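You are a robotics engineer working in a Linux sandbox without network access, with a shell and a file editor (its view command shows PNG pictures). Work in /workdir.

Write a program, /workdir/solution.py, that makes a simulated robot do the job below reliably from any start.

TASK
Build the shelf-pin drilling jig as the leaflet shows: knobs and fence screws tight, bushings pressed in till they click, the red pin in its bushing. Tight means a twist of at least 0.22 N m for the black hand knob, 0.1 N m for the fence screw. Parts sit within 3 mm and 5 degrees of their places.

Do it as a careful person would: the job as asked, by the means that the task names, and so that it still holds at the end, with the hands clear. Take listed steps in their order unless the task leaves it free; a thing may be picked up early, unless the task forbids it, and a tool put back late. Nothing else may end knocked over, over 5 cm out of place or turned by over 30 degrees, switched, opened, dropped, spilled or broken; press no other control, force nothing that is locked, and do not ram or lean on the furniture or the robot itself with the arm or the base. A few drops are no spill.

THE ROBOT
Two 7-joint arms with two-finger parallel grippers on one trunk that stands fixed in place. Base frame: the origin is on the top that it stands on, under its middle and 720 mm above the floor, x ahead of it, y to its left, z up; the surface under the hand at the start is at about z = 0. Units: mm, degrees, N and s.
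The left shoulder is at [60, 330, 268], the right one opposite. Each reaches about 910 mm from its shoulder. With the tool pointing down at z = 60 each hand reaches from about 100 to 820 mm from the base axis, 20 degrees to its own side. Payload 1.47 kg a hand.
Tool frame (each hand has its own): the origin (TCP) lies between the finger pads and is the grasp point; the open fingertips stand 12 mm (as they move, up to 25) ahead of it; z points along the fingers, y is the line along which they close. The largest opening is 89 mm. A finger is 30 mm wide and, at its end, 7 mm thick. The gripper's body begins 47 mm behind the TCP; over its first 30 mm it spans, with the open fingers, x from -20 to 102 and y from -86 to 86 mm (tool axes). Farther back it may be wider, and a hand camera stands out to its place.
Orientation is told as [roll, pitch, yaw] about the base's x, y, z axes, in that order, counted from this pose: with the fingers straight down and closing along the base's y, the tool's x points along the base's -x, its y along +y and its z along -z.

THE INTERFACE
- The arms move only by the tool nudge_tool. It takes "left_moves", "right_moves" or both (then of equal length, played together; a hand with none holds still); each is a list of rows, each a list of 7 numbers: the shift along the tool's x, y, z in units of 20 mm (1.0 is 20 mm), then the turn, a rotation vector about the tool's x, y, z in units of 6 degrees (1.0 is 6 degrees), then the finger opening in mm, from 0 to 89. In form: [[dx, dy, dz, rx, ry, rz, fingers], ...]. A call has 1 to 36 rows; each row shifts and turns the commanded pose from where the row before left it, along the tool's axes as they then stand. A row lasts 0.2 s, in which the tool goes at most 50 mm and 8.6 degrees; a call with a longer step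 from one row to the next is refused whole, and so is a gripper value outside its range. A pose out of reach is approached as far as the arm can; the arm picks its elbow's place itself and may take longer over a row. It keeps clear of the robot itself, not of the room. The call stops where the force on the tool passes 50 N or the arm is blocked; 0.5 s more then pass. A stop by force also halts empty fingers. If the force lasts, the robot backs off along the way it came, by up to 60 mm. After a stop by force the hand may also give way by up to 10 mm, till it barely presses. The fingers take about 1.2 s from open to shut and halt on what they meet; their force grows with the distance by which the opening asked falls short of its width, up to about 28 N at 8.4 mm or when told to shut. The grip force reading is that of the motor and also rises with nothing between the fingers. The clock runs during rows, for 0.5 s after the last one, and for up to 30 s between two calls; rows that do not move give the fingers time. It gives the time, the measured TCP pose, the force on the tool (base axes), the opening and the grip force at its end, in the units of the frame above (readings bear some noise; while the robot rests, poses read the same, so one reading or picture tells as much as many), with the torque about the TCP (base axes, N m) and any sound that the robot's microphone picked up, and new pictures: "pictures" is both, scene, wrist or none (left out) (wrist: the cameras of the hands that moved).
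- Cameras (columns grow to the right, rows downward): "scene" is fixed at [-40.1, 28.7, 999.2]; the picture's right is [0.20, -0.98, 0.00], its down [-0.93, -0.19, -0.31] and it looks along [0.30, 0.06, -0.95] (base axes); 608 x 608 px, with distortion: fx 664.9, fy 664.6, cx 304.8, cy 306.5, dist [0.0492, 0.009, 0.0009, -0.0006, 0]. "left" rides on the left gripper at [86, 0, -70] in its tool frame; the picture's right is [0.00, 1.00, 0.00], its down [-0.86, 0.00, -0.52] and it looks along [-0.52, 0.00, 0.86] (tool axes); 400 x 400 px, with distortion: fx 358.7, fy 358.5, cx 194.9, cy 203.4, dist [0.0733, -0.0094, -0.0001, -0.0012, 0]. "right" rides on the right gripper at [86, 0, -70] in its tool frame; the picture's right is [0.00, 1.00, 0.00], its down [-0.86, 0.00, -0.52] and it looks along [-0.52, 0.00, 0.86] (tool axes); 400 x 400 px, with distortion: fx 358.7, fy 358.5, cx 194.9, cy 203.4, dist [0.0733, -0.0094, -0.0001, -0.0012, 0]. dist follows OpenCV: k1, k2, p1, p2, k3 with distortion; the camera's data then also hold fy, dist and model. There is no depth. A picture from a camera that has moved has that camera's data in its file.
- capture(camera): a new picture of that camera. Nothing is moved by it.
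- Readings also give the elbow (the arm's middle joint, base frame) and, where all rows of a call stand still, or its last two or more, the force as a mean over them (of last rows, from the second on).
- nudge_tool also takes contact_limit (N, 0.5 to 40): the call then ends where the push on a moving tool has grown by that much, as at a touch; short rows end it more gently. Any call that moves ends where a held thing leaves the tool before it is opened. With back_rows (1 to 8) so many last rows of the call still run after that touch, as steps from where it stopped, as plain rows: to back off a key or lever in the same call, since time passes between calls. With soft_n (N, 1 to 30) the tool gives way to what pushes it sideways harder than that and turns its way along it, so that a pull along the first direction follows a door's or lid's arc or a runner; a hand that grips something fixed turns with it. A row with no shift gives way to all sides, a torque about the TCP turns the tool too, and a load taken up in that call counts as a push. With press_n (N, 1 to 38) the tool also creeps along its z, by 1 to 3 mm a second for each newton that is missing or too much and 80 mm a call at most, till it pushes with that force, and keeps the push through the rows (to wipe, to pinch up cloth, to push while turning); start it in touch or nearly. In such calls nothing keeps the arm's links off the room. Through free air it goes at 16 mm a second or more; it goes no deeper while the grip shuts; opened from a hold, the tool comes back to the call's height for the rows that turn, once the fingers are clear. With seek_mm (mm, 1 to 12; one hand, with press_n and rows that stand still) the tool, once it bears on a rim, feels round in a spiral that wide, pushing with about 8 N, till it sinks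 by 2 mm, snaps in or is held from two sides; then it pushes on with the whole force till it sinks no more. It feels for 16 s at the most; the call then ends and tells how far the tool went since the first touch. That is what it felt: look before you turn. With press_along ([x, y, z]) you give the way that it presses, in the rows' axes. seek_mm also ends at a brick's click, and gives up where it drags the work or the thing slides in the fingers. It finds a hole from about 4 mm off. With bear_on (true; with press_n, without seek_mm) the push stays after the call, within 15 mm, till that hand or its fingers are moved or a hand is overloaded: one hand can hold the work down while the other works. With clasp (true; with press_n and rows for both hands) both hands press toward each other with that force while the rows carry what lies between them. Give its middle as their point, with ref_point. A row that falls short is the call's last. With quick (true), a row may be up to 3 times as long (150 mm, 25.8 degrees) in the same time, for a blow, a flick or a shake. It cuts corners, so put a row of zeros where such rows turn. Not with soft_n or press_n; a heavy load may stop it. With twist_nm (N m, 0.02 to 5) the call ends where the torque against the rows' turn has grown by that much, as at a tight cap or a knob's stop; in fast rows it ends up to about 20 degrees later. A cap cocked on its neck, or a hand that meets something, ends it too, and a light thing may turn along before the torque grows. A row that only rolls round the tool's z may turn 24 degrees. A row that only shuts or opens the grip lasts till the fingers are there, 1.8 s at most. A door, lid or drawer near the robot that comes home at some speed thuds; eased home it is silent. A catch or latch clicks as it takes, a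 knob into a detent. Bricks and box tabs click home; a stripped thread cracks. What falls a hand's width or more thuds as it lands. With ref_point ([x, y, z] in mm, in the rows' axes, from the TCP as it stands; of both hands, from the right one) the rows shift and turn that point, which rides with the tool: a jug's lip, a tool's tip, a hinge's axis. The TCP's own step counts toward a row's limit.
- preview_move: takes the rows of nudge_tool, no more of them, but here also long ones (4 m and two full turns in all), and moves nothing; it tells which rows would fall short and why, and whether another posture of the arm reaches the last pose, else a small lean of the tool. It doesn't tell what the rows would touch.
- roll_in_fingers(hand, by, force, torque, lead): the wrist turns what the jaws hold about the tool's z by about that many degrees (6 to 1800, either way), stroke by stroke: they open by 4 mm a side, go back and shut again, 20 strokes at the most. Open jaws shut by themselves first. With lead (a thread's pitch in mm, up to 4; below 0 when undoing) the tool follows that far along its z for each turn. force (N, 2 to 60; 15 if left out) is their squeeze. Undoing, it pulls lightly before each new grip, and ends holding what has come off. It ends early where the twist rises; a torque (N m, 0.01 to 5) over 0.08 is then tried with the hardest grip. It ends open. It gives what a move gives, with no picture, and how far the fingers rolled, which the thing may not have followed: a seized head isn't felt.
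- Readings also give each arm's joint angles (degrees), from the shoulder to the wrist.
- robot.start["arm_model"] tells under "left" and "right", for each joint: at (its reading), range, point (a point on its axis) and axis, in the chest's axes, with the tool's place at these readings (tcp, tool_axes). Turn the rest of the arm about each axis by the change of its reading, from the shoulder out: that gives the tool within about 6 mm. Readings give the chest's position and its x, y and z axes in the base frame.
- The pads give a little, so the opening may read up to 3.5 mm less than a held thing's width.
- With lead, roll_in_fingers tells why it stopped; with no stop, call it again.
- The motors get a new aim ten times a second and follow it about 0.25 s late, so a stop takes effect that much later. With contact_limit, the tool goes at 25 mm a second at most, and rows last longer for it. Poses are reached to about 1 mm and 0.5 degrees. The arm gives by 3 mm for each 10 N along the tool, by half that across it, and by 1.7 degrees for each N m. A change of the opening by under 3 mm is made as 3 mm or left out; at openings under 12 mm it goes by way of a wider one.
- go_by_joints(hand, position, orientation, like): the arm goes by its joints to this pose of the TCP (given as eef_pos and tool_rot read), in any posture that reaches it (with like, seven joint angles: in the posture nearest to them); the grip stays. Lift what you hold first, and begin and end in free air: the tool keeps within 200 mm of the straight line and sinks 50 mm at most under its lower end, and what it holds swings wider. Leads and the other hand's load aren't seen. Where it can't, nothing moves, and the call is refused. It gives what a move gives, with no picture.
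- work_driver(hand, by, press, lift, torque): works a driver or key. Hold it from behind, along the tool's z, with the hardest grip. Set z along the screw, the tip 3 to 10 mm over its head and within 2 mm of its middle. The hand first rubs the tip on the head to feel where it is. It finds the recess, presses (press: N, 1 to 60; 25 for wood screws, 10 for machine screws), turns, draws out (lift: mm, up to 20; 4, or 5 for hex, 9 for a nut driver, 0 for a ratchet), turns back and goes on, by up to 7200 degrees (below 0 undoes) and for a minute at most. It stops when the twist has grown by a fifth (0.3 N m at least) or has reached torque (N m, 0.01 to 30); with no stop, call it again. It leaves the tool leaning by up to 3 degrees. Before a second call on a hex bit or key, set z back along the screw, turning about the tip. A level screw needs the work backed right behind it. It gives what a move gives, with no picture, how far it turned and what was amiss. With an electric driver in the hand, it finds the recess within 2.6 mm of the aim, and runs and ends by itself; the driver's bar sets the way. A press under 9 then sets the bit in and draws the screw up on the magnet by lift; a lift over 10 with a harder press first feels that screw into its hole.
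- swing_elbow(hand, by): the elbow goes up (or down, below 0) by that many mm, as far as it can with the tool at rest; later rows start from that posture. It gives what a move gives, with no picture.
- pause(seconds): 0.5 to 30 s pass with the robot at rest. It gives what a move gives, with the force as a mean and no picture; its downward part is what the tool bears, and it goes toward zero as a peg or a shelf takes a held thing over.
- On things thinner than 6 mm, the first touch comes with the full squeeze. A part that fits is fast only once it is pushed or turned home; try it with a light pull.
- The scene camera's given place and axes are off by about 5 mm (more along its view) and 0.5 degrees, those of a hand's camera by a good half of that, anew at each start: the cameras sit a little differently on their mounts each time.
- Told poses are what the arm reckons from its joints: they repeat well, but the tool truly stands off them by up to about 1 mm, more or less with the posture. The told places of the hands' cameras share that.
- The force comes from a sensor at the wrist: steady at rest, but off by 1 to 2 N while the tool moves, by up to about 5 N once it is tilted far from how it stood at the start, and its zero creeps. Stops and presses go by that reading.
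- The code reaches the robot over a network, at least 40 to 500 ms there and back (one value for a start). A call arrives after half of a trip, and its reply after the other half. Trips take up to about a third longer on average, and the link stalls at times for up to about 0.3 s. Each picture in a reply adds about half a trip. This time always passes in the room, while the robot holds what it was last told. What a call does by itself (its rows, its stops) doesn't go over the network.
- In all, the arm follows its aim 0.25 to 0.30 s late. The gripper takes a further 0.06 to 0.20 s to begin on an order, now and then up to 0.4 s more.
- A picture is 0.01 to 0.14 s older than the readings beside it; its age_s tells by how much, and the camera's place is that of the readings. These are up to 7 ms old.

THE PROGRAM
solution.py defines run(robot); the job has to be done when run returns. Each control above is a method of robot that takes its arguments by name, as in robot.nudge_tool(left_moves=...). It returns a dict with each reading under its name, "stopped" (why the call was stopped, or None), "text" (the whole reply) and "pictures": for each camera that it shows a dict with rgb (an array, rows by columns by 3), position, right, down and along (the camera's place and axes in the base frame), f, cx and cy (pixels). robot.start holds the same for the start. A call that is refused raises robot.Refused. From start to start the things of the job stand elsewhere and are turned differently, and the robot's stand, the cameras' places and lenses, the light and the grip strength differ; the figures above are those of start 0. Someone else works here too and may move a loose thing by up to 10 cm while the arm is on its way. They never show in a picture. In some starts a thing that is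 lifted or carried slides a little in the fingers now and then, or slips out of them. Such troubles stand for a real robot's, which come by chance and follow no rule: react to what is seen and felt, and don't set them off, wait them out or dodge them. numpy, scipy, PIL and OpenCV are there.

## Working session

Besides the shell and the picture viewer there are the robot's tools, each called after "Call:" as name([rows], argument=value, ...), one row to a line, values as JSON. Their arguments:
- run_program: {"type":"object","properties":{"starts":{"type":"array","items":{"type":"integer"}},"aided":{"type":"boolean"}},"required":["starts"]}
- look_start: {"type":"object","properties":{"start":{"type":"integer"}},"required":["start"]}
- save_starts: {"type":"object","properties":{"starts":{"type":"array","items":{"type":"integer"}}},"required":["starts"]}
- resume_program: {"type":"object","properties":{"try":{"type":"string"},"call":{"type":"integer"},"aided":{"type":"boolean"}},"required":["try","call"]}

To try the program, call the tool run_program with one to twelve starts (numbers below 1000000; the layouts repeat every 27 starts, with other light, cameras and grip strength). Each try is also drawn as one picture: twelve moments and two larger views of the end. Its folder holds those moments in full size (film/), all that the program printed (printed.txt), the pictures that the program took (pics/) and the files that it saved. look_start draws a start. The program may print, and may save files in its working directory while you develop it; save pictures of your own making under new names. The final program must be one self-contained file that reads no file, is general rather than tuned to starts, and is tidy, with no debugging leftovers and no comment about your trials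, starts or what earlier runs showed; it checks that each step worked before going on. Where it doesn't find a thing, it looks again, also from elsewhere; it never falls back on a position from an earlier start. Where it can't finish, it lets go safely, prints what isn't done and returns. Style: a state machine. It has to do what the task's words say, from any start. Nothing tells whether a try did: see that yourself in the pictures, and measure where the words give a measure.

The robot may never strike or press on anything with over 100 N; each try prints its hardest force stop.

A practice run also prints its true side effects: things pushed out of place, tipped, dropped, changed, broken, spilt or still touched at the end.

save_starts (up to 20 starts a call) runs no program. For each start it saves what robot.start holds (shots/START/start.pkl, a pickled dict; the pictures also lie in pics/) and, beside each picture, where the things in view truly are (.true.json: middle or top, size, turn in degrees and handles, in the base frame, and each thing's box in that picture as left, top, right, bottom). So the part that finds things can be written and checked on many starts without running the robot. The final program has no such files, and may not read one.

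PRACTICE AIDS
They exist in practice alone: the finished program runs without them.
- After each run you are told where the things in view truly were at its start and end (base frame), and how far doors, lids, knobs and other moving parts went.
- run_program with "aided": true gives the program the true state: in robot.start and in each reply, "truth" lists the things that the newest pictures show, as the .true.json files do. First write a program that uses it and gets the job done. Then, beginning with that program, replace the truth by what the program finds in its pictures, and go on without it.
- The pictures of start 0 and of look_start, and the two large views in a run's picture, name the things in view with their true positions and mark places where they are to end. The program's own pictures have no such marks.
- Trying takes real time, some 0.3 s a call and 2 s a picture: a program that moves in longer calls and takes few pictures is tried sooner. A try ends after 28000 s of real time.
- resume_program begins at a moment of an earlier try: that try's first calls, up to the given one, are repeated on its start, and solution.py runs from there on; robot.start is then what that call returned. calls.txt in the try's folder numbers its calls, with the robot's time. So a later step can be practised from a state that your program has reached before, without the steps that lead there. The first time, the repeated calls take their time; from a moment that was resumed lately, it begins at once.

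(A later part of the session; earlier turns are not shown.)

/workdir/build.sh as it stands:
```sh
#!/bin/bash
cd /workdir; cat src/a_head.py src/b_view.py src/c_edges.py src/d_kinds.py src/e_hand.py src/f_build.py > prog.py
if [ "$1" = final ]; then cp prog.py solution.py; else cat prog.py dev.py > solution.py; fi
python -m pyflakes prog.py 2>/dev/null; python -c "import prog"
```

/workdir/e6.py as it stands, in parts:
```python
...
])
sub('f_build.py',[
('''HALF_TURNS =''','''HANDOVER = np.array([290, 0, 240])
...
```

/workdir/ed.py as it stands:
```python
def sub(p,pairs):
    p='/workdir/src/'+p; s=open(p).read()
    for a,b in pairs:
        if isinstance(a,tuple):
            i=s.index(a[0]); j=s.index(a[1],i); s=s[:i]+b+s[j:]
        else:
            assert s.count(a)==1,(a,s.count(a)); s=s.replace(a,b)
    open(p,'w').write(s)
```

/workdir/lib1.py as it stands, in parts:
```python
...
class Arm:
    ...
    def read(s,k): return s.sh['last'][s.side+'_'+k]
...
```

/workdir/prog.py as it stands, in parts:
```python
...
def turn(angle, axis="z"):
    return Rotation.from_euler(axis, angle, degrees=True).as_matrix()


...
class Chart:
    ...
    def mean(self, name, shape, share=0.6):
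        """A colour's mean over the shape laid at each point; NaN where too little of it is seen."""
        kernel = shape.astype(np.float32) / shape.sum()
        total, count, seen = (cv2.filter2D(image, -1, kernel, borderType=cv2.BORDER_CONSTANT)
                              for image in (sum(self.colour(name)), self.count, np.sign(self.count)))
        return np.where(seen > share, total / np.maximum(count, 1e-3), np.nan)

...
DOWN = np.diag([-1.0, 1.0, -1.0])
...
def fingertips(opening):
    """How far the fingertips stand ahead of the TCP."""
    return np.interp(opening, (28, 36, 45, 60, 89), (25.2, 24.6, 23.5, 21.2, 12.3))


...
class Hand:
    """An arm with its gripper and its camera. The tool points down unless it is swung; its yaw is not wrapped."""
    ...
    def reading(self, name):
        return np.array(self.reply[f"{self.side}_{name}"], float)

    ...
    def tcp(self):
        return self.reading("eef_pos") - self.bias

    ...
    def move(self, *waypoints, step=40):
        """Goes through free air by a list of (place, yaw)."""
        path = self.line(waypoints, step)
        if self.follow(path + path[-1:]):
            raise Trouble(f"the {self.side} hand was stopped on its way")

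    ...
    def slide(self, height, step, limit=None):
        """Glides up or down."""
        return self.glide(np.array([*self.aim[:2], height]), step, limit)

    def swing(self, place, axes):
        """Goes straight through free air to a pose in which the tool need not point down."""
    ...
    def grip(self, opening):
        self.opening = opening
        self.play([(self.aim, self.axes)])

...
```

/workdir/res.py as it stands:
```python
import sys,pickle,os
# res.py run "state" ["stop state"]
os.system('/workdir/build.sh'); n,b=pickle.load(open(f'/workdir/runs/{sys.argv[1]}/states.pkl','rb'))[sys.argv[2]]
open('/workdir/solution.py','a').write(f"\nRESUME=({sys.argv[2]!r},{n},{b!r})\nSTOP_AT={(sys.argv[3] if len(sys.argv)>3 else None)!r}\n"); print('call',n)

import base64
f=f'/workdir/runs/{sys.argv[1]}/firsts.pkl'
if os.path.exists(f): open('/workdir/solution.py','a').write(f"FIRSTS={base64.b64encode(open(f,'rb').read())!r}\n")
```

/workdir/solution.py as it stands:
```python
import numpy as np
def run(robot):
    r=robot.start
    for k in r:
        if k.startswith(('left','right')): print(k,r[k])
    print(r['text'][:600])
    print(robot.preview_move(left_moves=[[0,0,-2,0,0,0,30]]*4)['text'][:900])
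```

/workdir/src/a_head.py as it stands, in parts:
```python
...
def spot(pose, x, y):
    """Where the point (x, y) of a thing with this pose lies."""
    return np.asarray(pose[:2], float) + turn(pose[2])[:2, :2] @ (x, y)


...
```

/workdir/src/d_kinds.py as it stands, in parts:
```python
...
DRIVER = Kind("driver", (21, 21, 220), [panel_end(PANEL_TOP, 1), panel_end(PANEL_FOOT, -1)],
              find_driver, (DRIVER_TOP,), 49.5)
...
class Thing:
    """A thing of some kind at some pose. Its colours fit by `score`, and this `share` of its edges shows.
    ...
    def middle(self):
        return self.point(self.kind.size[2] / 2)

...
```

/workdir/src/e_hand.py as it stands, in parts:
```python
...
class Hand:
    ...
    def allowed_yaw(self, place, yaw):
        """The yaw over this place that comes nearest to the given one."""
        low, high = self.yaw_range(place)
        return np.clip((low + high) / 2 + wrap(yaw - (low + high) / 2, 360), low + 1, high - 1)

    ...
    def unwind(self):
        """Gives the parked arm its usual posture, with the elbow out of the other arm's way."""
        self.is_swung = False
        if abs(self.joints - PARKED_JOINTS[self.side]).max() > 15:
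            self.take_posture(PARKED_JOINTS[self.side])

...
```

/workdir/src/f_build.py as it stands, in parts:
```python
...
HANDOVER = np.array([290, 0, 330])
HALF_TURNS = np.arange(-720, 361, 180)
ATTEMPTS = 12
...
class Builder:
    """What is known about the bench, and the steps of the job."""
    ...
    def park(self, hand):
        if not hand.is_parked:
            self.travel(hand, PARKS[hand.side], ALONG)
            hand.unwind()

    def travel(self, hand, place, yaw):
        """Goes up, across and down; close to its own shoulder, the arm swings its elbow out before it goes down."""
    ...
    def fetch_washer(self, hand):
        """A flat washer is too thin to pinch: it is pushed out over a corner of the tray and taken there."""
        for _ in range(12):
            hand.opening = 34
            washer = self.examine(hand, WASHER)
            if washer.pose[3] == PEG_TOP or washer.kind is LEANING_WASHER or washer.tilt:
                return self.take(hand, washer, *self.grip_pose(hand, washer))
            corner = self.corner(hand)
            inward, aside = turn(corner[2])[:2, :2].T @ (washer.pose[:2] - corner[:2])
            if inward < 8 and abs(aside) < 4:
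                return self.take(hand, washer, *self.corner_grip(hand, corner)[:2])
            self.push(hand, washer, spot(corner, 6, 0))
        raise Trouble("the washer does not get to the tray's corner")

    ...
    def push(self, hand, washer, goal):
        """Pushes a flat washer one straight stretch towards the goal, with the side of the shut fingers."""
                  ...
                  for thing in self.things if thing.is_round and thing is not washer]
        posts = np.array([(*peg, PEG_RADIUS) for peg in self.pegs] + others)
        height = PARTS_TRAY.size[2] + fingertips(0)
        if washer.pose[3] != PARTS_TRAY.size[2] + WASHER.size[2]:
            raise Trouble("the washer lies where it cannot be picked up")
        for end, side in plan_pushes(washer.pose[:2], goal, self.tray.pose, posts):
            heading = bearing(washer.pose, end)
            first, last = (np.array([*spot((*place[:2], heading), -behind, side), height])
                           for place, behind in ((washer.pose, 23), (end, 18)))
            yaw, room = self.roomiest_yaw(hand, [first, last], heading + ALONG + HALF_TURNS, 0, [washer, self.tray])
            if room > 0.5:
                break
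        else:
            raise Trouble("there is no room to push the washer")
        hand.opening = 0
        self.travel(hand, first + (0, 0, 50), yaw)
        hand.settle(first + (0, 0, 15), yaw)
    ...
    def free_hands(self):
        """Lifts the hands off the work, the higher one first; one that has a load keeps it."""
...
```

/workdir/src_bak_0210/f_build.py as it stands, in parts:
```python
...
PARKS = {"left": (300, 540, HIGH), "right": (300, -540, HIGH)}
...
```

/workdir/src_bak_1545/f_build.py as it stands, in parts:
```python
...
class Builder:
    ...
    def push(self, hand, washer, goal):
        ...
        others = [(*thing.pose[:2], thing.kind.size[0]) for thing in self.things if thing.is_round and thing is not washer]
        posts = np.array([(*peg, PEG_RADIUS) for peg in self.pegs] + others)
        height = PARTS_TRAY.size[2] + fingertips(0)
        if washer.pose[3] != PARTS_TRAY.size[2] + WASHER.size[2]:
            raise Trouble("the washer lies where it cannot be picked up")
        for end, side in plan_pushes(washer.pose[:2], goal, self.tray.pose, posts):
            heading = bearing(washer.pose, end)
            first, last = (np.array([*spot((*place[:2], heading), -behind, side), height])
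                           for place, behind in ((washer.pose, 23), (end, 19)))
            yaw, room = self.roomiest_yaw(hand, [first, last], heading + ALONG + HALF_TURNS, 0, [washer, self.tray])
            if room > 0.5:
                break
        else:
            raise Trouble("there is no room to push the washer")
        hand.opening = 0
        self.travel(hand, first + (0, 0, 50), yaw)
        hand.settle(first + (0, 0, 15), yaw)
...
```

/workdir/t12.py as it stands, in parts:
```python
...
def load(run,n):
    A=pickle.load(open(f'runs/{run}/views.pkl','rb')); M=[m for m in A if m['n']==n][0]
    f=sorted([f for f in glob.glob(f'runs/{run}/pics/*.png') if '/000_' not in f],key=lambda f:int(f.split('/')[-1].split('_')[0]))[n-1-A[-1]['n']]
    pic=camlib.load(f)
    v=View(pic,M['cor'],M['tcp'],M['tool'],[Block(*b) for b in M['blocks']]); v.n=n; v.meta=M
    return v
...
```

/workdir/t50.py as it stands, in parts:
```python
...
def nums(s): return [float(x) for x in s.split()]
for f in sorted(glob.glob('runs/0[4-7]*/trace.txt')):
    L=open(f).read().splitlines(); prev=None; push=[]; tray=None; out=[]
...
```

```bash
cd /workdir; cat > x6.py <<'E'

def run(robot):
    h=Hand(robot,'right')
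    def washer():
        r=robot.capture(camera='right')
        w=[t for t in r['truth'] if 'washer' in t['name'] and t['centre'][2]<15]
        return np.array(w[0]['centre'],float) if w else None
    print(h.tcp,h.yaw,washer())
    for pitch,roll,press,w0 in ((0,0,3,34),(0,0,15,34),(20,0,3,32),(20,0,10,32),(-20,0,5,32),(35,0,5,32),(0,8,5,32),(0,20,5,34)):
        w=washer()
        if w is None: print('lost'); break
        h.opening=w0
        yaw=-135
        h.move(((w[0],w[1],100),yaw))
        axes=turn(yaw)@DOWN@turn(pitch,'y')@turn(roll,'x')
        pts=np.array([(sx*14.5,0,fingertips(24)) for sx in (-1,1)])@axes.T
        low=pts[pts[:,2].argmin()] if pitch else pts.mean(0)
        if pitch: low=low+axes[:,0]*np.sign(pitch*0+ (pts[0,2]<pts[1,2])-0.5)*1.0
        place=np.array([w[0],w[1],0])-low
        h.swing(place+(0,0,40),axes); h.swing(place+(0,0,14),axes); h.swing(place+(0,0,14),axes)
        h.slide(place[2]-4,1,2)
        z=h.tcp[2]
        h.slide(h.aim[2]-0.33*press,1)
        f=h.reading('contact_force')
        h.grip(0); wd=float(h.width)
        h.slide(h.aim[2]+20,3); wd2=float(h.width)
        print(pitch,roll,press,'touch',round(z-place[2],1),'F',f,'width',wd,wd2,washer())
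        h.slide(h.aim[2]-14,3); h.grip(36); h.slide(100,10); h.swing(np.array([w[0],w[1],100]),turn(yaw)@DOWN)
E
cat prog.py x6.py > solution.py
```

```text
(no output)
```

Call:
resume_program(try="072_start418", call=304, aided=true)

```text
start 418: the program crashed; ended at 585 s after 29 calls; force stops 1, the hardest at 59 N; side effects: sj washer0 is still touched; picture: runs/074_start418/film.png
truly, at the start (base frame, mm): jig base middle [270.0, 60.0, 37.0], turned -90.0 degrees; guide bar middle [372.0, 91.0, 9.0], turned -93.0 degrees; jig fence middle [439.0, 29.0, 10.0], turned -87.0 degrees; jig spacer middle [443.0, 169.0, 10.0], turned -77.0 degrees; fender washer middle [248.0, -184.0, 19.0], turned -92.0 degrees; jig spacer middle [378.0, 269.0, 10.0], turned -63.0 degrees; fender washer middle [261.0, -240.0, 24.0], turned -87.0 degrees; index pin middle [306.0, -245.0, 26.0], turned -90.0 degrees; drill bushing middle [254.0, 365.0, 21.0], turned -90.0 degrees; drill bushing middle [254.0, 315.0, 21.0], turned -90.0 degrees; drill bushing middle [254.0, 265.0, 21.0], turned -90.0 degrees; drill bushing middle [306.0, 365.0, 21.0], turned -90.0 degrees; drill bushing middle [306.0, 315.0, 21.0], turned -90.0 degrees; drill bushing middle [306.0, 265.0, 21.0], turned -90.0 degrees; black hand knob middle [454.0, 254.0, 11.0], turned -112.0 degrees; fence screw middle [306.0, -145.0, 21.0], turned -90.0 degrees
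truly, at the end (base frame, mm): jig base middle [271.0, 60.0, 37.0], turned -90.0 degrees; guide bar middle [249.0, 60.0, 47.0], turned -90.0 degrees; jig fence middle [439.0, 29.0, 10.0], turned -87.0 degrees; fender washer middle [220.0, -278.0, 1.0], turned -19.0 degrees; jig spacer middle [247.0, -65.0, 28.0], turned -64.0 degrees; fender washer middle [247.0, -64.0, 57.0], turned -63.0 degrees; index pin middle [306.0, -245.0, 26.0], turned -90.0 degrees; drill bushing middle [254.0, 365.0, 21.0], turned -90.0 degrees; drill bushing middle [254.0, 315.0, 21.0], turned -90.0 degrees; drill bushing middle [254.0, 265.0, 21.0], turned -90.0 degrees; drill bushing middle [306.0, 365.0, 21.0], turned -90.0 degrees; drill bushing middle [306.0, 315.0, 21.0], turned -90.0 degrees; drill bushing middle [306.0, 265.0, 21.0], turned -90.0 degrees; black hand knob middle [454.0, 254.0, 11.0], turned -112.0 degrees; fence screw middle [306.0, -145.0, 21.0], turned -90.0 degrees; black hand knob middle [444.0, 357.0, 11.0], turned -102.0 degrees
[ 220.7 -278.2   76.7] -129.9 [ 222. -278.    1.]
0 0 3 touch 0.3 F [-0.6 -0.1  0.8] width 3.2 0.0 [ 223. -280.    1.]
0 0 15 touch 0.2 F [-0.5 -0.2  0.4] width 0.0 0.0 None
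Traceback (most recent call last):
  File "solution.py", line 1972, in run
    h.slide(h.aim[2]-14,3); h.grip(36); h.slide(100,10); h.swing(np.array([w[0],w[1],100]),turn(yaw)@DOWN)
    ~~~~~~~^^^^^^^^^^^^^^^
  File "solution.py", line 842, in slide
    return self.glide(np.array([*self.aim[:2], height]), step, limit)
           ~~~~~~~~~~^^^^^^^^^^^^^^^^^^^^^^^^^^^^^^^^^^^^^^^^^^^^^^^^
  File "solution.py", line 838, in glide
    return self.follow([(place, self.axes) for place in places], **touch, **options)
           ~~~~~~~~~~~^^^^^^^^^^^^^^^^^^^^^^^^^^^^^^^^^^^^^^^^^^^^^^^^^^^^^^^^^^^^^^
  File "solution.py", line 815, in follow
    raise OutOfReach(f"the {self.side} hand did not get to its place")
<run_path>.OutOfReach: the right hand did not get to its place
```

```bash
cd /workdir; cat runs/074_start418/calls.txt | tail -32 | tr '\n' ';'; python - <<'E'
s=open('/workdir/x6.py').read()
s=s.replace("    h=Hand(robot,'right')\n","""    h=Hand(robot,'right'); _p=Hand.play; f_=open('trace.txt','w')
    def play(s,path,**o):
        r=_p(s,path,**o); print('   ',np.round(path[-1][0],1),s.tcp,s.reading('tool_rot'),s.reading('contact_force'),s.width,str(s.reply['stopped'])[:90],file=f_,flush=True); return r
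    Hand.play=play
""").replace("((0,0,3,34),(0,0,15,34),","((0,0,15,34),")
open('/workdir/x6.py','w').write(s)
E
cat prog.py x6.py > solution.py
```

```text
302 542.0 s nudge_tool;303 542.2 s capture;304 543.8 s nudge_tool;305 543.9 s capture;306 544.2 s capture;307 545.4 s nudge_tool;308 546.6 s nudge_tool;309 548.4 s nudge_tool;310 549.3 s nudge_tool;311 553.8 s nudge_tool;312 554.6 s nudge_tool;313 556.3 s nudge_tool;314 558.6 s nudge_tool;315 558.9 s capture;316 560.6 s nudge_tool;317 561.5 s nudge_tool;318 563.0 s nudge_tool;319 565.0 s nudge_tool;320 566.0 s nudge_tool;321 566.2 s capture;322 567.4 s nudge_tool;323 568.6 s nudge_tool;324 570.0 s nudge_tool;325 571.3 s nudge_tool;326 575.8 s nudge_tool;327 577.4 s nudge_tool;328 578.9 s nudge_tool;329 580.5 s nudge_tool;330 580.7 s capture;331 582.5 s nudge_tool;332 583.4 s nudge_tool;333 584.4 s nudge_tool;
```

Call:
resume_program(try="072_start418", call=304, aided=true)

```text
start 418: the program crashed; ended at 569 s after 19 calls; force stops 1, the hardest at 54 N; side effects: none; picture: runs/075_start418/film.png
truly, at the start (base frame, mm): jig base middle [270.0, 60.0, 37.0], turned -90.0 degrees; guide bar middle [372.0, 91.0, 9.0], turned -93.0 degrees; jig fence middle [439.0, 29.0, 10.0], turned -87.0 degrees; jig spacer middle [443.0, 169.0, 10.0], turned -77.0 degrees; fender washer middle [248.0, -184.0, 19.0], turned -92.0 degrees; jig spacer middle [378.0, 269.0, 10.0], turned -63.0 degrees; fender washer middle [261.0, -240.0, 24.0], turned -87.0 degrees; index pin middle [306.0, -245.0, 26.0], turned -90.0 degrees; drill bushing middle [254.0, 365.0, 21.0], turned -90.0 degrees; drill bushing middle [254.0, 315.0, 21.0], turned -90.0 degrees; drill bushing middle [254.0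, 265.0, 21.0], turned -90.0 degrees; drill bushing middle [306.0, 365.0, 21.0], turned -90.0 degrees; drill bushing middle [306.0, 315.0, 21.0], turned -90.0 degrees; drill bushing middle [306.0, 265.0, 21.0], turned -90.0 degrees; black hand knob middle [454.0, 254.0, 11.0], turned -112.0 degrees; fence screw middle [306.0, -145.0, 21.0], turned -90.0 degrees
truly, at the end (base frame, mm): jig base middle [271.0, 60.0, 37.0], turned -90.0 degrees; guide bar middle [249.0, 60.0, 47.0], turned -90.0 degrees; jig fence middle [439.0, 29.0, 10.0], turned -87.0 degrees; jig spacer middle [250.0, 185.0, 28.0], turned -76.0 degrees; fender washer middle [222.0, -279.0, 1.0], turned -17.0 degrees; fender washer middle [247.0, -64.0, 57.0], turned -63.0 degrees; index pin middle [306.0, -245.0, 26.0], turned -90.0 degrees; drill bushing middle [254.0, 365.0, 21.0], turned -90.0 degrees; drill bushing middle [254.0, 315.0, 21.0], turned -90.0 degrees; drill bushing middle [254.0, 265.0, 21.0], turned -90.0 degrees; drill bushing middle [306.0, 365.0, 21.0], turned -90.0 degrees; drill bushing middle [306.0, 315.0, 21.0], turned -90.0 degrees; drill bushing middle [306.0, 265.0, 21.0], turned -90.0 degrees; black hand knob middle [454.0, 254.0, 11.0], turned -112.0 degrees; fence screw middle [306.0, -145.0, 21.0], turned -90.0 degrees; black hand knob middle [444.0, 357.0, 11.0], turned -102.0 degrees
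[ 220.7 -278.2   76.7] -129.9 [ 222. -278.    1.]
0 0 15 touch 0.8 F [-0.6 -0.1  0.4] width 4.3 0.0 [ 222. -279.    1.]
Traceback (most recent call last):
  File "solution.py", line 1967, in run
    h.swing(place+(0,0,40),axes); h.swing(place+(0,0,14),axes); h.swing(place+(0,0,14),axes)
    ~~~~~~~^^^^^^^^^^^^^^^^^^^^^
  File "solution.py", line 851, in swing
    if self.follow(path + path[-1:]):
       ~~~~~~~~~~~^^^^^^^^^^^^^^^^^^
  File "solution.py", line 815, in follow
    raise OutOfReach(f"the {self.side} hand did not get to its place")
<run_path>.OutOfReach: the right hand did not get to its place
```

```bash
cd /workdir; head -40 runs/075_start418/trace.txt
```

```text
    [ 222. -278.  100.] [ 222.4 -277.8  100.3] [ 0.000e+00 -1.000e-01 -1.351e+02] [-0.6  0.1  0. ] 34.0 None
    [ 222.  -278.    65.2] [ 222.  -278.1   64.9] [ 0.00e+00 -1.00e-01 -1.35e+02] [-0.5 -0.2  0.3] 34.0 None
    [ 222.  -278.    39.2] [ 224.4 -277.4   40.1] [  -0.2   -0.3 -135. ] [-0.6 -0.1  0.5] 34.0 None
    [ 222.  -278.    39.2] [ 224.3 -277.5   40.1] [  -0.2   -0.3 -135. ] [-0.6 -0.2  0.6] 34.0 None
    [ 223.2 -277.8   21.2] [ 225.2 -276.9   26. ] [  -0.2   -0.3 -135. ] [-0.6 -0.1  0.5] 34.0 None
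    [ 225.2 -276.9   21. ] [ 225.2 -276.9   26. ] [  -0.2   -0.3 -135. ] [-0.6 -0.1  0.4] 34.0 None
    [ 225.2 -276.9   26. ] [ 224.4 -276.6   27. ] [  -0.3   -0.3 -134.9] [-3.2 -0.7  4.5] 4.3 None
    [ 225.2 -276.9   46. ] [ 225.7 -276.8   46.2] [  -0.2   -0.3 -135. ] [-0.3  0.   0.3] 0.0 stopped in row 7 (right hand): the held thing left the tool; the commanded pose is now the
    [ 225.7 -276.8   32.2] [ 225.4 -276.8   42.1] [-1.000e-01  4.000e-01 -1.349e+02] [-9.  -5.1 37.1] 0.0 None
    [ 225.7 -276.8   32.2] [ 225.5 -276.7   42.1] [-1.000e-01  7.000e-01 -1.349e+02] [-0.3  0.   0.4] 0.0 stopped in row 1 (right hand): the force on the tool passed its limit at 54 N (the reading
    [ 225.5 -276.7   42.1] [ 225.3 -276.8   42. ] [-1.000e-01  6.000e-01 -1.349e+02] [-0.4  0.   0.5] 35.9 None
    [ 225.4 -276.8  100. ] [ 225.5 -276.3  100.4] [-1.000e-01  6.000e-01 -1.349e+02] [-0.4 -0.1  0.2] 35.9 None
    [ 222. -278.  100.] [ 221.9 -278.5  100.1] [ 1.000e-01 -1.000e-01 -1.349e+02] [-0.4 -0.1  0.5] 35.9 None
    [ 222. -279.  100.] [ 222.  -278.6  100.1] [ 1.000e-01 -1.000e-01 -1.349e+02] [-0.3  0.   0.4] 32.1 None
    [ 224.9 -276.1   68.3] [ 223.  -279.    92.5] [  -0.4    5.  -135. ] [-0.4 -0.4  0.6] 32.1 None
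```

```bash
cd /workdir; cat > x6.py <<'E'

def run(robot):
    h=Hand(robot,'right'); _p=Hand.play; f_=open('trace.txt','w'); np.set_printoptions(suppress=True)
    def play(s,path,**o):
        r=_p(s,path,**o); print('   ',np.round(path[-1][0],1),s.tcp,s.reading('tool_rot'),s.reading('contact_force'),s.width,str(s.reply['stopped'])[:90],file=f_,flush=True); return r
    Hand.play=play
    def washer():
        r=robot.capture(camera='right')
        w=[t for t in r['truth'] if 'washer' in t['name'] and t['centre'][1]<-100]
        return np.array(w[0]['centre'],float) if w else None
    print(h.tcp,h.yaw,washer())
    for pitch,roll,press,w0 in ((0,0,4,32),(0,0,15,32),(15,0,2,30),(15,0,10,30),(30,0,3,30),(30,0,12,30),(0,8,5,30),(0,20,5,32)):
        h.opening=50; h.slide(110,20)
        w=washer()
        if w is None: print('lost'); break
        h.opening=w0
        yaw=-180
        h.move(((w[0],w[1],110),yaw))
        axes=turn(yaw)@DOWN@turn(pitch,'y')@turn(roll,'x')
        pts=np.array([(sx*14,0,fingertips(24)) for sx in (-1,1)])@axes.T
        low=pts[pts[:,2].argmin()] if pitch else pts.mean(0)
        place=np.array([w[0],w[1],18])-low
        h.swing(place+(0,0,60),axes); h.swing(place+(0,0,14),axes); h.swing(place+(0,0,14),axes)
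        h.slide(place[2]-4,1,2)
        z=h.tcp[2]
        h.play([(h.aim-(0,0,0.33*press),h.axes)])
        f=h.reading('contact_force')
        h.grip(0); wd=float(h.width)
        h.slide(place[2]+12,3); wd2=float(h.width)
        print(pitch,roll,press,'touch',round(z-place[2],1),'F',f,'width',wd,wd2,washer())
        h.slide(place[2]+2,1,3); h.grip(32); h.slide(110,10); h.swing(np.array([w[0],w[1],110]),turn(yaw)@DOWN)
E
cat prog.py x6.py > solution.py
```

```text
(no output)
```

Call:
resume_program(try="072_start418", call=252, aided=true)

```text
start 418: the program crashed; ended at 548 s after 68 calls; force stops 0; side effects: none; picture: runs/076_start418/film.png
truly, at the start (base frame, mm): jig base middle [270.0, 60.0, 37.0], turned -90.0 degrees; guide bar middle [372.0, 91.0, 9.0], turned -93.0 degrees; jig fence middle [439.0, 29.0, 10.0], turned -87.0 degrees; jig spacer middle [443.0, 169.0, 10.0], turned -77.0 degrees; fender washer middle [248.0, -184.0, 19.0], turned -92.0 degrees; jig spacer middle [378.0, 269.0, 10.0], turned -63.0 degrees; fender washer middle [261.0, -240.0, 24.0], turned -87.0 degrees; index pin middle [306.0, -245.0, 26.0], turned -90.0 degrees; drill bushing middle [254.0, 365.0, 21.0], turned -90.0 degrees; drill bushing middle [254.0, 315.0, 21.0], turned -90.0 degrees; drill bushing middle [254.0, 265.0, 21.0], turned -90.0 degrees; drill bushing middle [306.0, 365.0, 21.0], turned -90.0 degrees; drill bushing middle [306.0, 315.0, 21.0], turned -90.0 degrees; drill bushing middle [306.0, 265.0, 21.0], turned -90.0 degrees; black hand knob middle [454.0, 254.0, 11.0], turned -112.0 degrees; fence screw middle [306.0, -145.0, 21.0], turned -90.0 degrees
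truly, at the end (base frame, mm): jig base middle [271.0, 60.0, 37.0], turned -90.0 degrees; guide bar middle [249.0, 60.0, 47.0], turned -90.0 degrees; jig fence middle [439.0, 29.0, 10.0], turned -87.0 degrees; fender washer middle [280.0, -188.0, 19.0], turned -83.0 degrees; jig spacer middle [247.0, -65.0, 28.0], turned -64.0 degrees; fender washer middle [247.0, -64.0, 57.0], turned -63.0 degrees; index pin middle [306.0, -245.0, 26.0], turned -90.0 degrees; drill bushing middle [254.0, 365.0, 21.0], turned -90.0 degrees; drill bushing middle [254.0, 315.0, 21.0], turned -90.0 degrees; drill bushing middle [254.0, 265.0, 21.0], turned -90.0 degrees; drill bushing middle [306.0, 365.0, 21.0], turned -90.0 degrees; drill bushing middle [306.0, 315.0, 21.0], turned -90.0 degrees; drill bushing middle [306.0, 265.0, 21.0], turned -90.0 degrees; black hand knob middle [454.0, 254.0, 11.0], turned -112.0 degrees; fence screw middle [306.0, -145.0, 21.0], turned -90.0 degrees; black hand knob middle [444.0, 357.0, 11.0], turned -102.0 degrees
[ 279.4 -188.9   95.2] -59.79999999999998 [ 280. -188.   19.]
0 0 4 touch 13.6 F [-2.9 -0.9  1.4] width 0.0 0.0 [ 280. -188.   19.]
0 0 15 touch 15.3 F [-4.5  0.1  3.3] width 0.0 0.0 [ 280. -188.   19.]
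15 0 2 touch -0.2 F [-0.5 -0.3  0.7] width 11.1 11.1 [ 280. -189.   19.]
15 0 10 touch -0.2 F [-2.1 -3.8 11.6] width 11.1 11.1 [ 280. -188.   19.]
Traceback (most recent call last):
  File "solution.py", line 1967, in run
    h.swing(place+(0,0,60),axes); h.swing(place+(0,0,14),axes); h.swing(place+(0,0,14),axes)
                                  ~~~~~~~^^^^^^^^^^^^^^^^^^^^^
  File "solution.py", line 851, in swing
    if self.follow(path + path[-1:]):
       ~~~~~~~~~~~^^^^^^^^^^^^^^^^^^
  File "solution.py", line 815, in follow
    raise OutOfReach(f"the {self.side} hand did not get to its place")
<run_path>.OutOfReach: the right hand did not get to its place
```

```bash
cd /workdir; python - <<'E'
s=open('/workdir/x6.py').read()
s=s.replace("    print(h.tcp,h.yaw,washer())\n","""    print(h.tcp,h.yaw,h.width); h.opening=0
    h.move(((*h.aim[:2],160),h.yaw),((375,-20,160),-90),((375,-20,60),-90)); h.slide(28,2,2); h.grip(34); h.slide(110,10)
""").replace("t['centre'][1]<-100","t['centre'][0]>340").replace("yaw=-180","yaw=-90").replace("w[1],18])","w[1],0])")
open('/workdir/x6.py','w').write(s)
E
cat prog.py x6.py > solution.py
```

```text
(no output)
```

Call:
resume_program(try="072_start418", call=209, aided=true)

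```text
start 418: the program crashed; ended at 489 s after 70 calls; force stops 0; side effects: sj tool power is still touched; picture: runs/077_start418/film.png
truly, at the start (base frame, mm): jig base middle [270.0, 60.0, 37.0], turned -90.0 degrees; guide bar middle [372.0, 91.0, 9.0], turned -93.0 degrees; jig fence middle [439.0, 29.0, 10.0], turned -87.0 degrees; jig spacer middle [443.0, 169.0, 10.0], turned -77.0 degrees; fender washer middle [248.0, -184.0, 19.0], turned -92.0 degrees; jig spacer middle [378.0, 269.0, 10.0], turned -63.0 degrees; fender washer middle [261.0, -240.0, 24.0], turned -87.0 degrees; index pin middle [306.0, -245.0, 26.0], turned -90.0 degrees; drill bushing middle [254.0, 365.0, 21.0], turned -90.0 degrees; drill bushing middle [254.0, 315.0, 21.0], turned -90.0 degrees; drill bushing middle [254.0, 265.0, 21.0], turned -90.0 degrees; drill bushing middle [306.0, 365.0, 21.0], turned -90.0 degrees; drill bushing middle [306.0, 315.0, 21.0], turned -90.0 degrees; drill bushing middle [306.0, 265.0, 21.0], turned -90.0 degrees; black hand knob middle [454.0, 254.0, 11.0], turned -112.0 degrees; fence screw middle [306.0, -145.0, 21.0], turned -90.0 degrees
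truly, at the end (base frame, mm): jig base middle [271.0, 60.0, 37.0], turned -90.0 degrees; guide bar middle [249.0, 60.0, 47.0], turned -90.0 degrees; jig fence middle [439.0, 29.0, 10.0], turned -87.0 degrees; fender washer middle [248.0, -184.0, 19.0], turned -92.0 degrees; jig spacer middle [247.0, -65.0, 28.0], turned -64.0 degrees; fender washer middle [379.0, -9.0, 1.0], turned -67.0 degrees; index pin middle [306.0, -245.0, 26.0], turned -90.0 degrees; drill bushing middle [254.0, 365.0, 21.0], turned -90.0 degrees; drill bushing middle [254.0, 315.0, 21.0], turned -90.0 degrees; drill bushing middle [254.0, 265.0, 21.0], turned -90.0 degrees; drill bushing middle [306.0, 365.0, 21.0], turned -90.0 degrees; drill bushing middle [306.0, 315.0, 21.0], turned -90.0 degrees; drill bushing middle [306.0, 265.0, 21.0], turned -90.0 degrees; black hand knob middle [454.0, 254.0, 11.0], turned -112.0 degrees; fence screw middle [306.0, -145.0, 21.0], turned -90.0 degrees; black hand knob middle [444.0, 357.0, 11.0], turned -102.0 degrees
[ 230.1 -271.    64.4] -135.0 24.0
0 0 4 touch -0.5 F [-1.1 -1.1  2.9] width 0.0 0.0 [376. -10.   1.]
0 0 15 touch -0.8 F [-3.2 -5.3 13.4] width 23.5 0.0 [377.  -9.   1.]
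15 0 2 touch -0.2 F [-0.7 -1.2  2.7] width 0.0 0.0 [379. -11.   1.]
15 0 10 touch -0.1 F [-1.  -2.5  7.6] width 0.0 0.0 [382.  -9.   1.]
Traceback (most recent call last):
  File "solution.py", line 1968, in run
    h.swing(place+(0,0,60),axes); h.swing(place+(0,0,14),axes); h.swing(place+(0,0,14),axes)
                                  ~~~~~~~^^^^^^^^^^^^^^^^^^^^^
  File "solution.py", line 852, in swing
    raise Trouble(f"the {self.side} hand was stopped on its way")
<run_path>.Trouble: the right hand was stopped on its way
```

```bash
cd /workdir; python - <<'E'
s=open('/workdir/x6.py').read()
import re
s=re.sub(r"for pitch,roll,press,w0 in .*","for pitch,roll,press,w0,sq in ((0,0,15,30,21),(0,0,28,30,21),(0,0,28,30,0),(0,0,8,30,21),(-20,0,10,30,21),(-35,0,10,30,21),(0,3,15,30,21),(0,-10,10,30,21)):",s)
s=s.replace("h.grip(0); wd=float(h.width)","h.grip(sq); h.play([(h.aim,h.axes)]*3); wd=float(h.width)")
s=s.replace("h.slide(place[2]+12,3); wd2=float(h.width)","h.play([(h.aim+(0,0,k),h.axes) for k in range(1,22)]); wd2=float(h.width); h.opening=0 if wd2>23 else 21; h.play([(h.aim,h.axes)]*3); wd2=(wd2,float(h.width))")
s=s.replace("h.play([(h.aim-(0,0,0.33*press),h.axes)])","a0=h.aim-(0,0,0.33*press); h.note=lambda r,astray=False: setattr(h,'reply',r); h.play([(a0,h.axes)])")
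s=s.replace("        print(pitch","        del h.note\n        print(sq,pitch").replace("(375,-20,","(375,20,")
open('/workdir/x6.py','w').write(s)
E
cat prog.py x6.py > solution.py
```

```text
(no output)
```

Call:
resume_program(try="072_start418", call=209, aided=true)

```text
start 418: the program crashed; ended at 532 s after 93 calls; force stops 1, the hardest at 50 N; side effects: none; picture: runs/078_start418/film.png
truly, at the start (base frame, mm): jig base middle [270.0, 60.0, 37.0], turned -90.0 degrees; guide bar middle [372.0, 91.0, 9.0], turned -93.0 degrees; jig fence middle [439.0, 29.0, 10.0], turned -87.0 degrees; jig spacer middle [443.0, 169.0, 10.0], turned -77.0 degrees; fender washer middle [248.0, -184.0, 19.0], turned -92.0 degrees; jig spacer middle [378.0, 269.0, 10.0], turned -63.0 degrees; fender washer middle [261.0, -240.0, 24.0], turned -87.0 degrees; index pin middle [306.0, -245.0, 26.0], turned -90.0 degrees; drill bushing middle [254.0, 365.0, 21.0], turned -90.0 degrees; drill bushing middle [254.0, 315.0, 21.0], turned -90.0 degrees; drill bushing middle [254.0, 265.0, 21.0], turned -90.0 degrees; drill bushing middle [306.0, 365.0, 21.0], turned -90.0 degrees; drill bushing middle [306.0, 315.0, 21.0], turned -90.0 degrees; drill bushing middle [306.0, 265.0, 21.0], turned -90.0 degrees; black hand knob middle [454.0, 254.0, 11.0], turned -112.0 degrees; fence screw middle [306.0, -145.0, 21.0], turned -90.0 degrees
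truly, at the end (base frame, mm): jig base middle [271.0, 60.0, 37.0], turned -90.0 degrees; guide bar middle [249.0, 60.0, 47.0], turned -90.0 degrees; jig fence middle [439.0, 29.0, 10.0], turned -87.0 degrees; jig spacer middle [250.0, 185.0, 28.0], turned -76.0 degrees; fender washer middle [248.0, -184.0, 19.0], turned -92.0 degrees; jig spacer middle [247.0, -65.0, 28.0], turned -64.0 degrees; fender washer middle [379.0, 31.0, 1.0], turned -74.0 degrees; index pin middle [306.0, -245.0, 26.0], turned -90.0 degrees; drill bushing middle [254.0, 365.0, 21.0], turned -90.0 degrees; drill bushing middle [254.0, 315.0, 21.0], turned -90.0 degrees; drill bushing middle [254.0, 265.0, 21.0], turned -90.0 degrees; drill bushing middle [306.0, 365.0, 21.0], turned -90.0 degrees; drill bushing middle [306.0, 315.0, 21.0], turned -90.0 degrees; drill bushing middle [306.0, 265.0, 21.0], turned -90.0 degrees; black hand knob middle [454.0, 254.0, 11.0], turned -112.0 degrees; fence screw middle [306.0, -145.0, 21.0], turned -90.0 degrees
[ 230.1 -271.    64.4] -135.0 24.0
21 0 0 15 touch -0.6 F [-2.8 -5.2 12.2] width 23.5 (21.6, 21.6) [375.  30.   1.]
21 0 0 28 touch -0.3 F [-4.2 -9.6 21.5] width 23.5 (21.6, 21.6) [379.  30.   1.]
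0 0 0 28 touch -0.7 F [-3.1 -8.5 20.9] width 0.0 (0.0, 20.8) [376.  31.   1.]
21 0 0 8 touch -0.6 F [-1.3 -2.3  5.4] width 21.6 (21.6, 21.6) [379.  32.   1.]
21 -20 0 10 touch -0.1 F [-2.1 -3.2  7.5] width 22.7 (22.7, 22.7) [379.  31.  17.]
Traceback (most recent call last):
  File "solution.py", line 1968, in run
    h.swing(place+(0,0,60),axes); h.swing(place+(0,0,14),axes); h.swing(place+(0,0,14),axes)
    ~~~~~~~^^^^^^^^^^^^^^^^^^^^^
  File "solution.py", line 851, in swing
    if self.follow(path + path[-1:]):
       ~~~~~~~~~~~^^^^^^^^^^^^^^^^^^
  File "solution.py", line 815, in follow
    raise OutOfReach(f"the {self.side} hand did not get to its place")
<run_path>.OutOfReach: the right hand did not get to its place
```

```bash
cd /workdir; cat > solution.py <<'E'
def run(robot):
    r=robot.start
    print(r['right_eef_pos'],r['right_tool_rot'],r['right_contact_force'],r['stopped'])
    r=robot.capture(camera='right'); print([(t['centre'],t.get('tilt')) for t in r['truth'] if 'washer' in t['name']])
    r=robot.capture(camera='scene'); print([(t['centre'],t.get('tilt')) for t in r['truth'] if 'washer' in t['name']])
E
python - <<'E'
import json
for n in (329,331,341): print(json.load(open(f'/workdir/runs/072_start418/pics/{n}_right.json'))['position'])
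E
```

```text
[249.3, -173.4, 227.6]
[248.3, -174.3, 163.1]
[236.5, -178.6, 227.3]
```

Call:
resume_program(try="072_start418", call=293, aided=true)

```text
start 418: the program ran to its end; ended at 531 s after 2 calls; force stops 0; side effects: none; picture: runs/079_start418/film.png
truly, at the start (base frame, mm): jig base middle [270.0, 60.0, 37.0], turned -90.0 degrees; guide bar middle [372.0, 91.0, 9.0], turned -93.0 degrees; jig fence middle [439.0, 29.0, 10.0], turned -87.0 degrees; jig spacer middle [443.0, 169.0, 10.0], turned -77.0 degrees; fender washer middle [248.0, -184.0, 19.0], turned -92.0 degrees; jig spacer middle [378.0, 269.0, 10.0], turned -63.0 degrees; fender washer middle [261.0, -240.0, 24.0], turned -87.0 degrees; index pin middle [306.0, -245.0, 26.0], turned -90.0 degrees; drill bushing middle [254.0, 365.0, 21.0], turned -90.0 degrees; drill bushing middle [254.0, 315.0, 21.0], turned -90.0 degrees; drill bushing middle [254.0, 265.0, 21.0], turned -90.0 degrees; drill bushing middle [306.0, 365.0, 21.0], turned -90.0 degrees; drill bushing middle [306.0, 315.0, 21.0], turned -90.0 degrees; drill bushing middle [306.0, 265.0, 21.0], turned -90.0 degrees; black hand knob middle [454.0, 254.0, 11.0], turned -112.0 degrees; fence screw middle [306.0, -145.0, 21.0], turned -90.0 degrees
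truly, at the end (base frame, mm): jig base middle [271.0, 60.0, 37.0], turned -90.0 degrees; guide bar middle [249.0, 60.0, 47.0], turned -90.0 degrees; jig fence middle [439.0, 29.0, 10.0], turned -87.0 degrees; jig spacer middle [250.0, 185.0, 28.0], turned -76.0 degrees; fender washer middle [222.0, -278.0, 1.0], turned -16.0 degrees; fender washer middle [247.0, -64.0, 57.0], turned -63.0 degrees; index pin middle [306.0, -245.0, 26.0], turned -90.0 degrees; drill bushing middle [254.0, 365.0, 21.0], turned -90.0 degrees; drill bushing middle [254.0, 315.0, 21.0], turned -90.0 degrees; drill bushing middle [254.0, 265.0, 21.0], turned -90.0 degrees; drill bushing middle [306.0, 365.0, 21.0], turned -90.0 degrees; drill bushing middle [306.0, 315.0, 21.0], turned -90.0 degrees; drill bushing middle [306.0, 265.0, 21.0], turned -90.0 degrees; black hand knob middle [454.0, 254.0, 11.0], turned -112.0 degrees; fence screw middle [306.0, -145.0, 21.0], turned -90.0 degrees; black hand knob middle [444.0, 357.0, 11.0], turned -102.0 degrees
[254.4, -259.4, 42.3] [0.0, 0.0, -62.3] [-1.3, -1.0, 2.6] None
[([222.0, -278.0, 1.0], 180), ([247.0, -64.0, 57.0], 0)]
[([222.0, -278.0, 1.0], 180), ([247.0, -64.0, 57.0], 0)]
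```

```bash
cd /workdir; python - <<'E'
from ed import sub
sub('f_build.py',[
('(end, 18))','(end, 19))'),
('''        for _ in range(12):
            hand.opening = 34
''','''        goal = CORNER_GOAL
        for _ in range(12):
            hand.opening = 34
'''),
('''            if inward < 8 and abs(aside) < 4:''','''            if inward < CORNER_GOAL + 2.3 and abs(aside) < 4:'''),
('''            self.push(hand, washer, spot(corner, 6, 0))''','''            goal -= 0.3 * (inward < 12)
            self.push(hand, washer, spot(corner, goal, 0))'''),
('''HALF_TURNS = np''','''# How far from the tray's corner a flat washer is pushed; much nearer, it would tip over the edge.
CORNER_GOAL = 8.5
HALF_TURNS = np'''),
('''        if not hand.is_parked:
            self.travel(hand, PARKS[hand.side], ALONG)
            hand.unwind()
''','''        """Brings the hand to its side of the bench; if the arm is caught by the other one, by way of the middle."""
        if not hand.is_parked:
            try:
                self.travel(hand, PARKS[hand.side], ALONG)
            except OutOfReach:
                self.travel(hand, (*HANDOVER[:2], max(LOW, hand.aim[2])), hand.allowed_yaw(HANDOVER, hand.yaw))
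                self.travel(hand, PARKS[hand.side], ALONG)
            hand.unwind()
'''),
])
E
python res.py 070_start408 "fit washer 1" "start knob 1"
```

```text
call 139
```

Call:
resume_program(try="070_start408", call=139)

```text
start 408: the program ran to its end; ended at 517 s after 131 calls; force stops 0; side effects: none; picture: runs/080_start408/film.png
truly, at the start (base frame, mm): jig base middle [270.0, 60.0, 37.0], turned -90.0 degrees; guide bar middle [374.0, 69.0, 9.0], turned -91.0 degrees; jig fence middle [440.0, 74.0, 10.0], turned -89.0 degrees; jig spacer middle [424.0, 213.0, 10.0], turned -83.0 degrees; fender washer middle [269.0, -166.0, 25.0], turned -85.0 degrees; jig spacer middle [354.0, 388.0, 10.0], turned -85.0 degrees; fender washer middle [269.0, -220.0, 24.0], turned -87.0 degrees; index pin middle [306.0, -245.0, 26.0], turned -90.0 degrees; drill bushing middle [254.0, 365.0, 21.0], turned -90.0 degrees; drill bushing middle [254.0, 315.0, 21.0], turned -90.0 degrees; drill bushing middle [254.0, 265.0, 21.0], turned -90.0 degrees; drill bushing middle [306.0, 365.0, 21.0], turned -90.0 degrees; drill bushing middle [306.0, 315.0, 21.0], turned -90.0 degrees; drill bushing middle [306.0, 265.0, 21.0], turned -90.0 degrees; black hand knob middle [405.0, 279.0, 11.0], turned -81.0 degrees; fence screw middle [306.0, -145.0, 21.0], turned -90.0 degrees
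truly, at the end (base frame, mm): jig base middle [270.0, 60.0, 37.0], turned -90.0 degrees; guide bar middle [248.0, 59.0, 47.0], turned -90.0 degrees; jig fence middle [440.0, 74.0, 10.0], turned -89.0 degrees; jig spacer middle [248.0, 184.0, 28.0], turned 176.0 degrees; fender washer middle [248.0, 184.0, 57.0], turned -135.0 degrees; jig spacer middle [248.0, -66.0, 28.0], turned -35.0 degrees; fender washer middle [248.0, -65.0, 57.0], turned 30.0 degrees; index pin middle [306.0, -245.0, 26.0], turned -90.0 degrees; drill bushing middle [254.0, 365.0, 21.0], turned -90.0 degrees; drill bushing middle [254.0, 315.0, 21.0], turned -90.0 degrees; drill bushing middle [254.0, 265.0, 21.0], turned -90.0 degrees; drill bushing middle [306.0, 365.0, 21.0], turned -90.0 degrees; drill bushing middle [306.0, 315.0, 21.0], turned -90.0 degrees; drill bushing middle [306.0, 265.0, 21.0], turned -90.0 degrees; black hand knob middle [405.0, 279.0, 11.0], turned -81.0 degrees; fence screw middle [306.0, -145.0, 21.0], turned -90.0 degrees
calls 270 t 516.9 cpu 5
```

```bash
cd /workdir; sed -i "s/runs\/0\[4-7\]\*/runs\/'+sys.argv[1]+'*/; s/^import re/import sys,re/" t50.py; python t50.py 08; grep -E "pinch|lift|insert.slide|!!|==|held" runs/080*/trace.txt | cut -c1-150
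```

```text
080_start408 from  17.7   0.1 fingers+19   9.4   7.6 washer   9.5   0.0 gap 18.9 len 12 z 42.2 top 20.0 F [1.5, 1.2, 3.3]
080_start408 from  21.6   7.4 fingers+19   8.8   0.7 washer   9.9   0.2 gap 18.2 len 18 z 42.4 top 20.0 F [1.5, 0.4, 3.3]
== fit washer 1 call 139 t 0
#146 302 r pinch.slide [269.6 -221.3 45.7] [-0.1 -0.2 -162.0] F[-0.2 0.0 -0.1] Tz0.02 w 30.0 J[1 36 31]  
#147 304 r pinch.grip [269.7 -221.2 45.8] [-0.1 -0.2 -162.0] F[0.0 0.0 0.1] Tz0.02 w 23.1 J[1 36 30]  
#148 306 r lift.slide [270.0 -221.0 70.7] [-0.1 -0.1 -162.0] F[-0.3 0.1 -0.4] Tz0.00 w 23.1 J[0 35 30]  
#177 360 r pinch.settle [230.5 -271.1 55.1] [-0.1 0.0 -135.0] F[-0.5 0.3 0.0] Tz0.01 w 34.0 J[55 -62 -62]  
#178 361 r pinch.settle [231.4 -272.1 53.8] [-0.1 0.0 -135.0] F[-0.4 0.2 -0.1] Tz0.01 w 34.0 J[56 -63 -63]  
#179 362 r pinch.settle [230.5 -271.5 54.8] [-0.1 0.0 -135.0] F[-0.4 0.2 0.0] Tz0.00 w 34.0 J[56 -63 -63]  
#180 363 r pinch.settle [230.5 -271.6 54.8] [-0.1 0.0 -135.0] F[-0.4 0.1 -0.1] Tz0.00 w 34.0 J[56 -63 -63]  
#181 365 r pinch.slide [231.3 -271.6 39.8] [-0.1 0.0 -135.0] F[-0.4 0.0 0.2] Tz0.01 w 34.0 J[60 -73 -73]  
#182 367 r pinch.grip [231.0 -271.4 39.9] [0.2 0.1 -135.0] F[0.0 -0.3 1.3] Tz0.01 w 24.1 J[60 -73 -73]  
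#183 369 r lift.slide [231.2 -271.4 64.4] [0.1 0.0 -135.0] F[-0.3 0.2 -0.1] Tz0.01 w 24.1 J[59 -64 -64]  
   fit held [7] [248.65 -51.65 45.01 139.48] d [0.17 -0.00 0.00] 0.85
   fit held [7] [248.65 -51.65 45.01 139.48] d [0.17 -0.00 0.00] 0.85
   fit held [7] [251.09 -51.65 45.01 129.32] d [2.61 -0.00 0.00] 0.15
#190 381 r insert.slide [248.1 -79.3 90.2] [0.2 0.0 -90.0] F[-0.4 0.4 0.1] Tz0.00 w 24.1 J[120 -71 -51]  
#191 383 r insert.slide [248.1 -78.8 80.9] [0.2 0.0 -90.1] F[-0.7 0.3 0.8] Tz0.02 w 24.1 J[122 -73 -52]  STOP stopped in row 5 (right hand): the force
== fit washer 2 call 196 t 388.4
#204 405 r pinch.settle [269.4 -165.5 59.9] [-0.2 0.0 0.2] F[-0.4 0.5 0.3] Tz0.02 w 32.7 J[49 -13 -9]  
#205 406 r pinch.settle [268.3 -165.2 59.7] [-0.2 0.0 0.2] F[-0.5 0.5 0.4] Tz0.01 w 32.7 J[49 -13 -9]  
#206 407 r pinch.settle [267.9 -166.2 59.7] [0.3 -0.2 -0.3] F[-0.4 0.4 0.2] Tz0.01 w 32.7 J[49 -13 -9]  
#207 408 r pinch.settle [269.3 -165.6 60.9] [0.3 -0.2 -0.3] F[-0.5 0.3 0.3] Tz0.01 w 32.7 J[49 -13 -9]  
#208 410 r pinch.slide [269.4 -166.0 45.2] [0.3 -0.2 -0.3] F[-0.4 0.4 0.1] Tz0.01 w 32.7 J[49 -14 -9]  
#209 411 r pinch.grip [269.6 -165.8 45.4] [-0.2 0.0 -0.3] F[-0.3 0.4 0.5] Tz0.01 w 23.8 J[49 -13 -9]  
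#210 414 r lift.slide [269.0 -165.4 70.6] [-0.2 0.0 -0.3] F[-0.5 0.4 0.2] Tz0.00 w 23.8 J[49 -12 -9]  
#254 491 r pinch.slide [231.2 -270.6 40.0] [0.0 -0.3 -134.9] F[-0.5 0.4 0.2] Tz0.01 w 34.0 J[60 -71 -71]  
#255 492 r pinch.grip [231.1 -270.7 40.0] [0.0 -0.4 -134.9] F[-1.1 0.0 0.4] Tz0.01 w 23.1 J[60 -71 -71]  
#256 494 r lift.slide [231.0 -270.6 65.6] [0.0 -0.4 -134.9] F[-0.5 0.6 -0.2] Tz0.00 w 23.1 J[59 -62 -62]  
   fit held [17] [249.31 197.94 44.83 141.34] d [0.00 -0.00 0.00] 0.78
   fit held [17] [249.31 197.94 44.83 141.34] d [0.00 -0.00 0.00] 0.78
   fit held [17] [251.28 197.94 44.83 133.27] d [1.97 -0.00 0.00] 0.21
#264 510 r insert.slide [248.0 170.6 89.3] [0.1 0.2 -90.1] F[-0.4 0.9 0.0] Tz0.00 w 23.1 J[109 -44 27]  
#265 511 r insert.slide [248.0 170.5 81.1] [0.1 0.2 -90.1] F[-0.6 0.8 0.5] Tz0.00 w 23.1 J[109 -43 27]  STOP stopped in row 5 (right hand): the force 
== start knob 1 call 270 t 516.9
```

```bash
cd /workdir; python - <<'E'
from ed import sub
sub('f_build.py',[
('''        goal = CORNER_GOAL
''',''),
('''            if inward < CORNER_GOAL + 2.3 and abs(aside) < 4:''','''            if inward < CORNER_GOAL + 2.5 and abs(aside) < 4:'''),
('''            goal -= 0.3 * (inward < 12)
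            self.push(hand, washer, spot(corner, goal, 0))''','''            self.push(hand, washer, spot(corner, CORNER_GOAL, 0))'''),
('CORNER_GOAL = 8.5','CORNER_GOAL = 7'),
])
E
./build.sh final; cat >> solution.py <<'E'

def run(robot):
    b=Builder(robot); b.jig=b.bench=np.array([271,60,0,18.]); b.things=[Thing(DRIVER,(404,-202,0,226))]
    _p=Hand.play; np.set_printoptions(suppress=True)
    def play(s,path,**o):
        r=_p(s,path,**o); print('   ',s.side,np.round(path[-1][0],1),s.tcp,s.reading('tool_rot'),s.joints,str(s.reply['stopped'])[:90]); return r
    Hand.play=play
    b.free_hands(); print('ok',b.left.joints)
E
```

```text
(no output)
```

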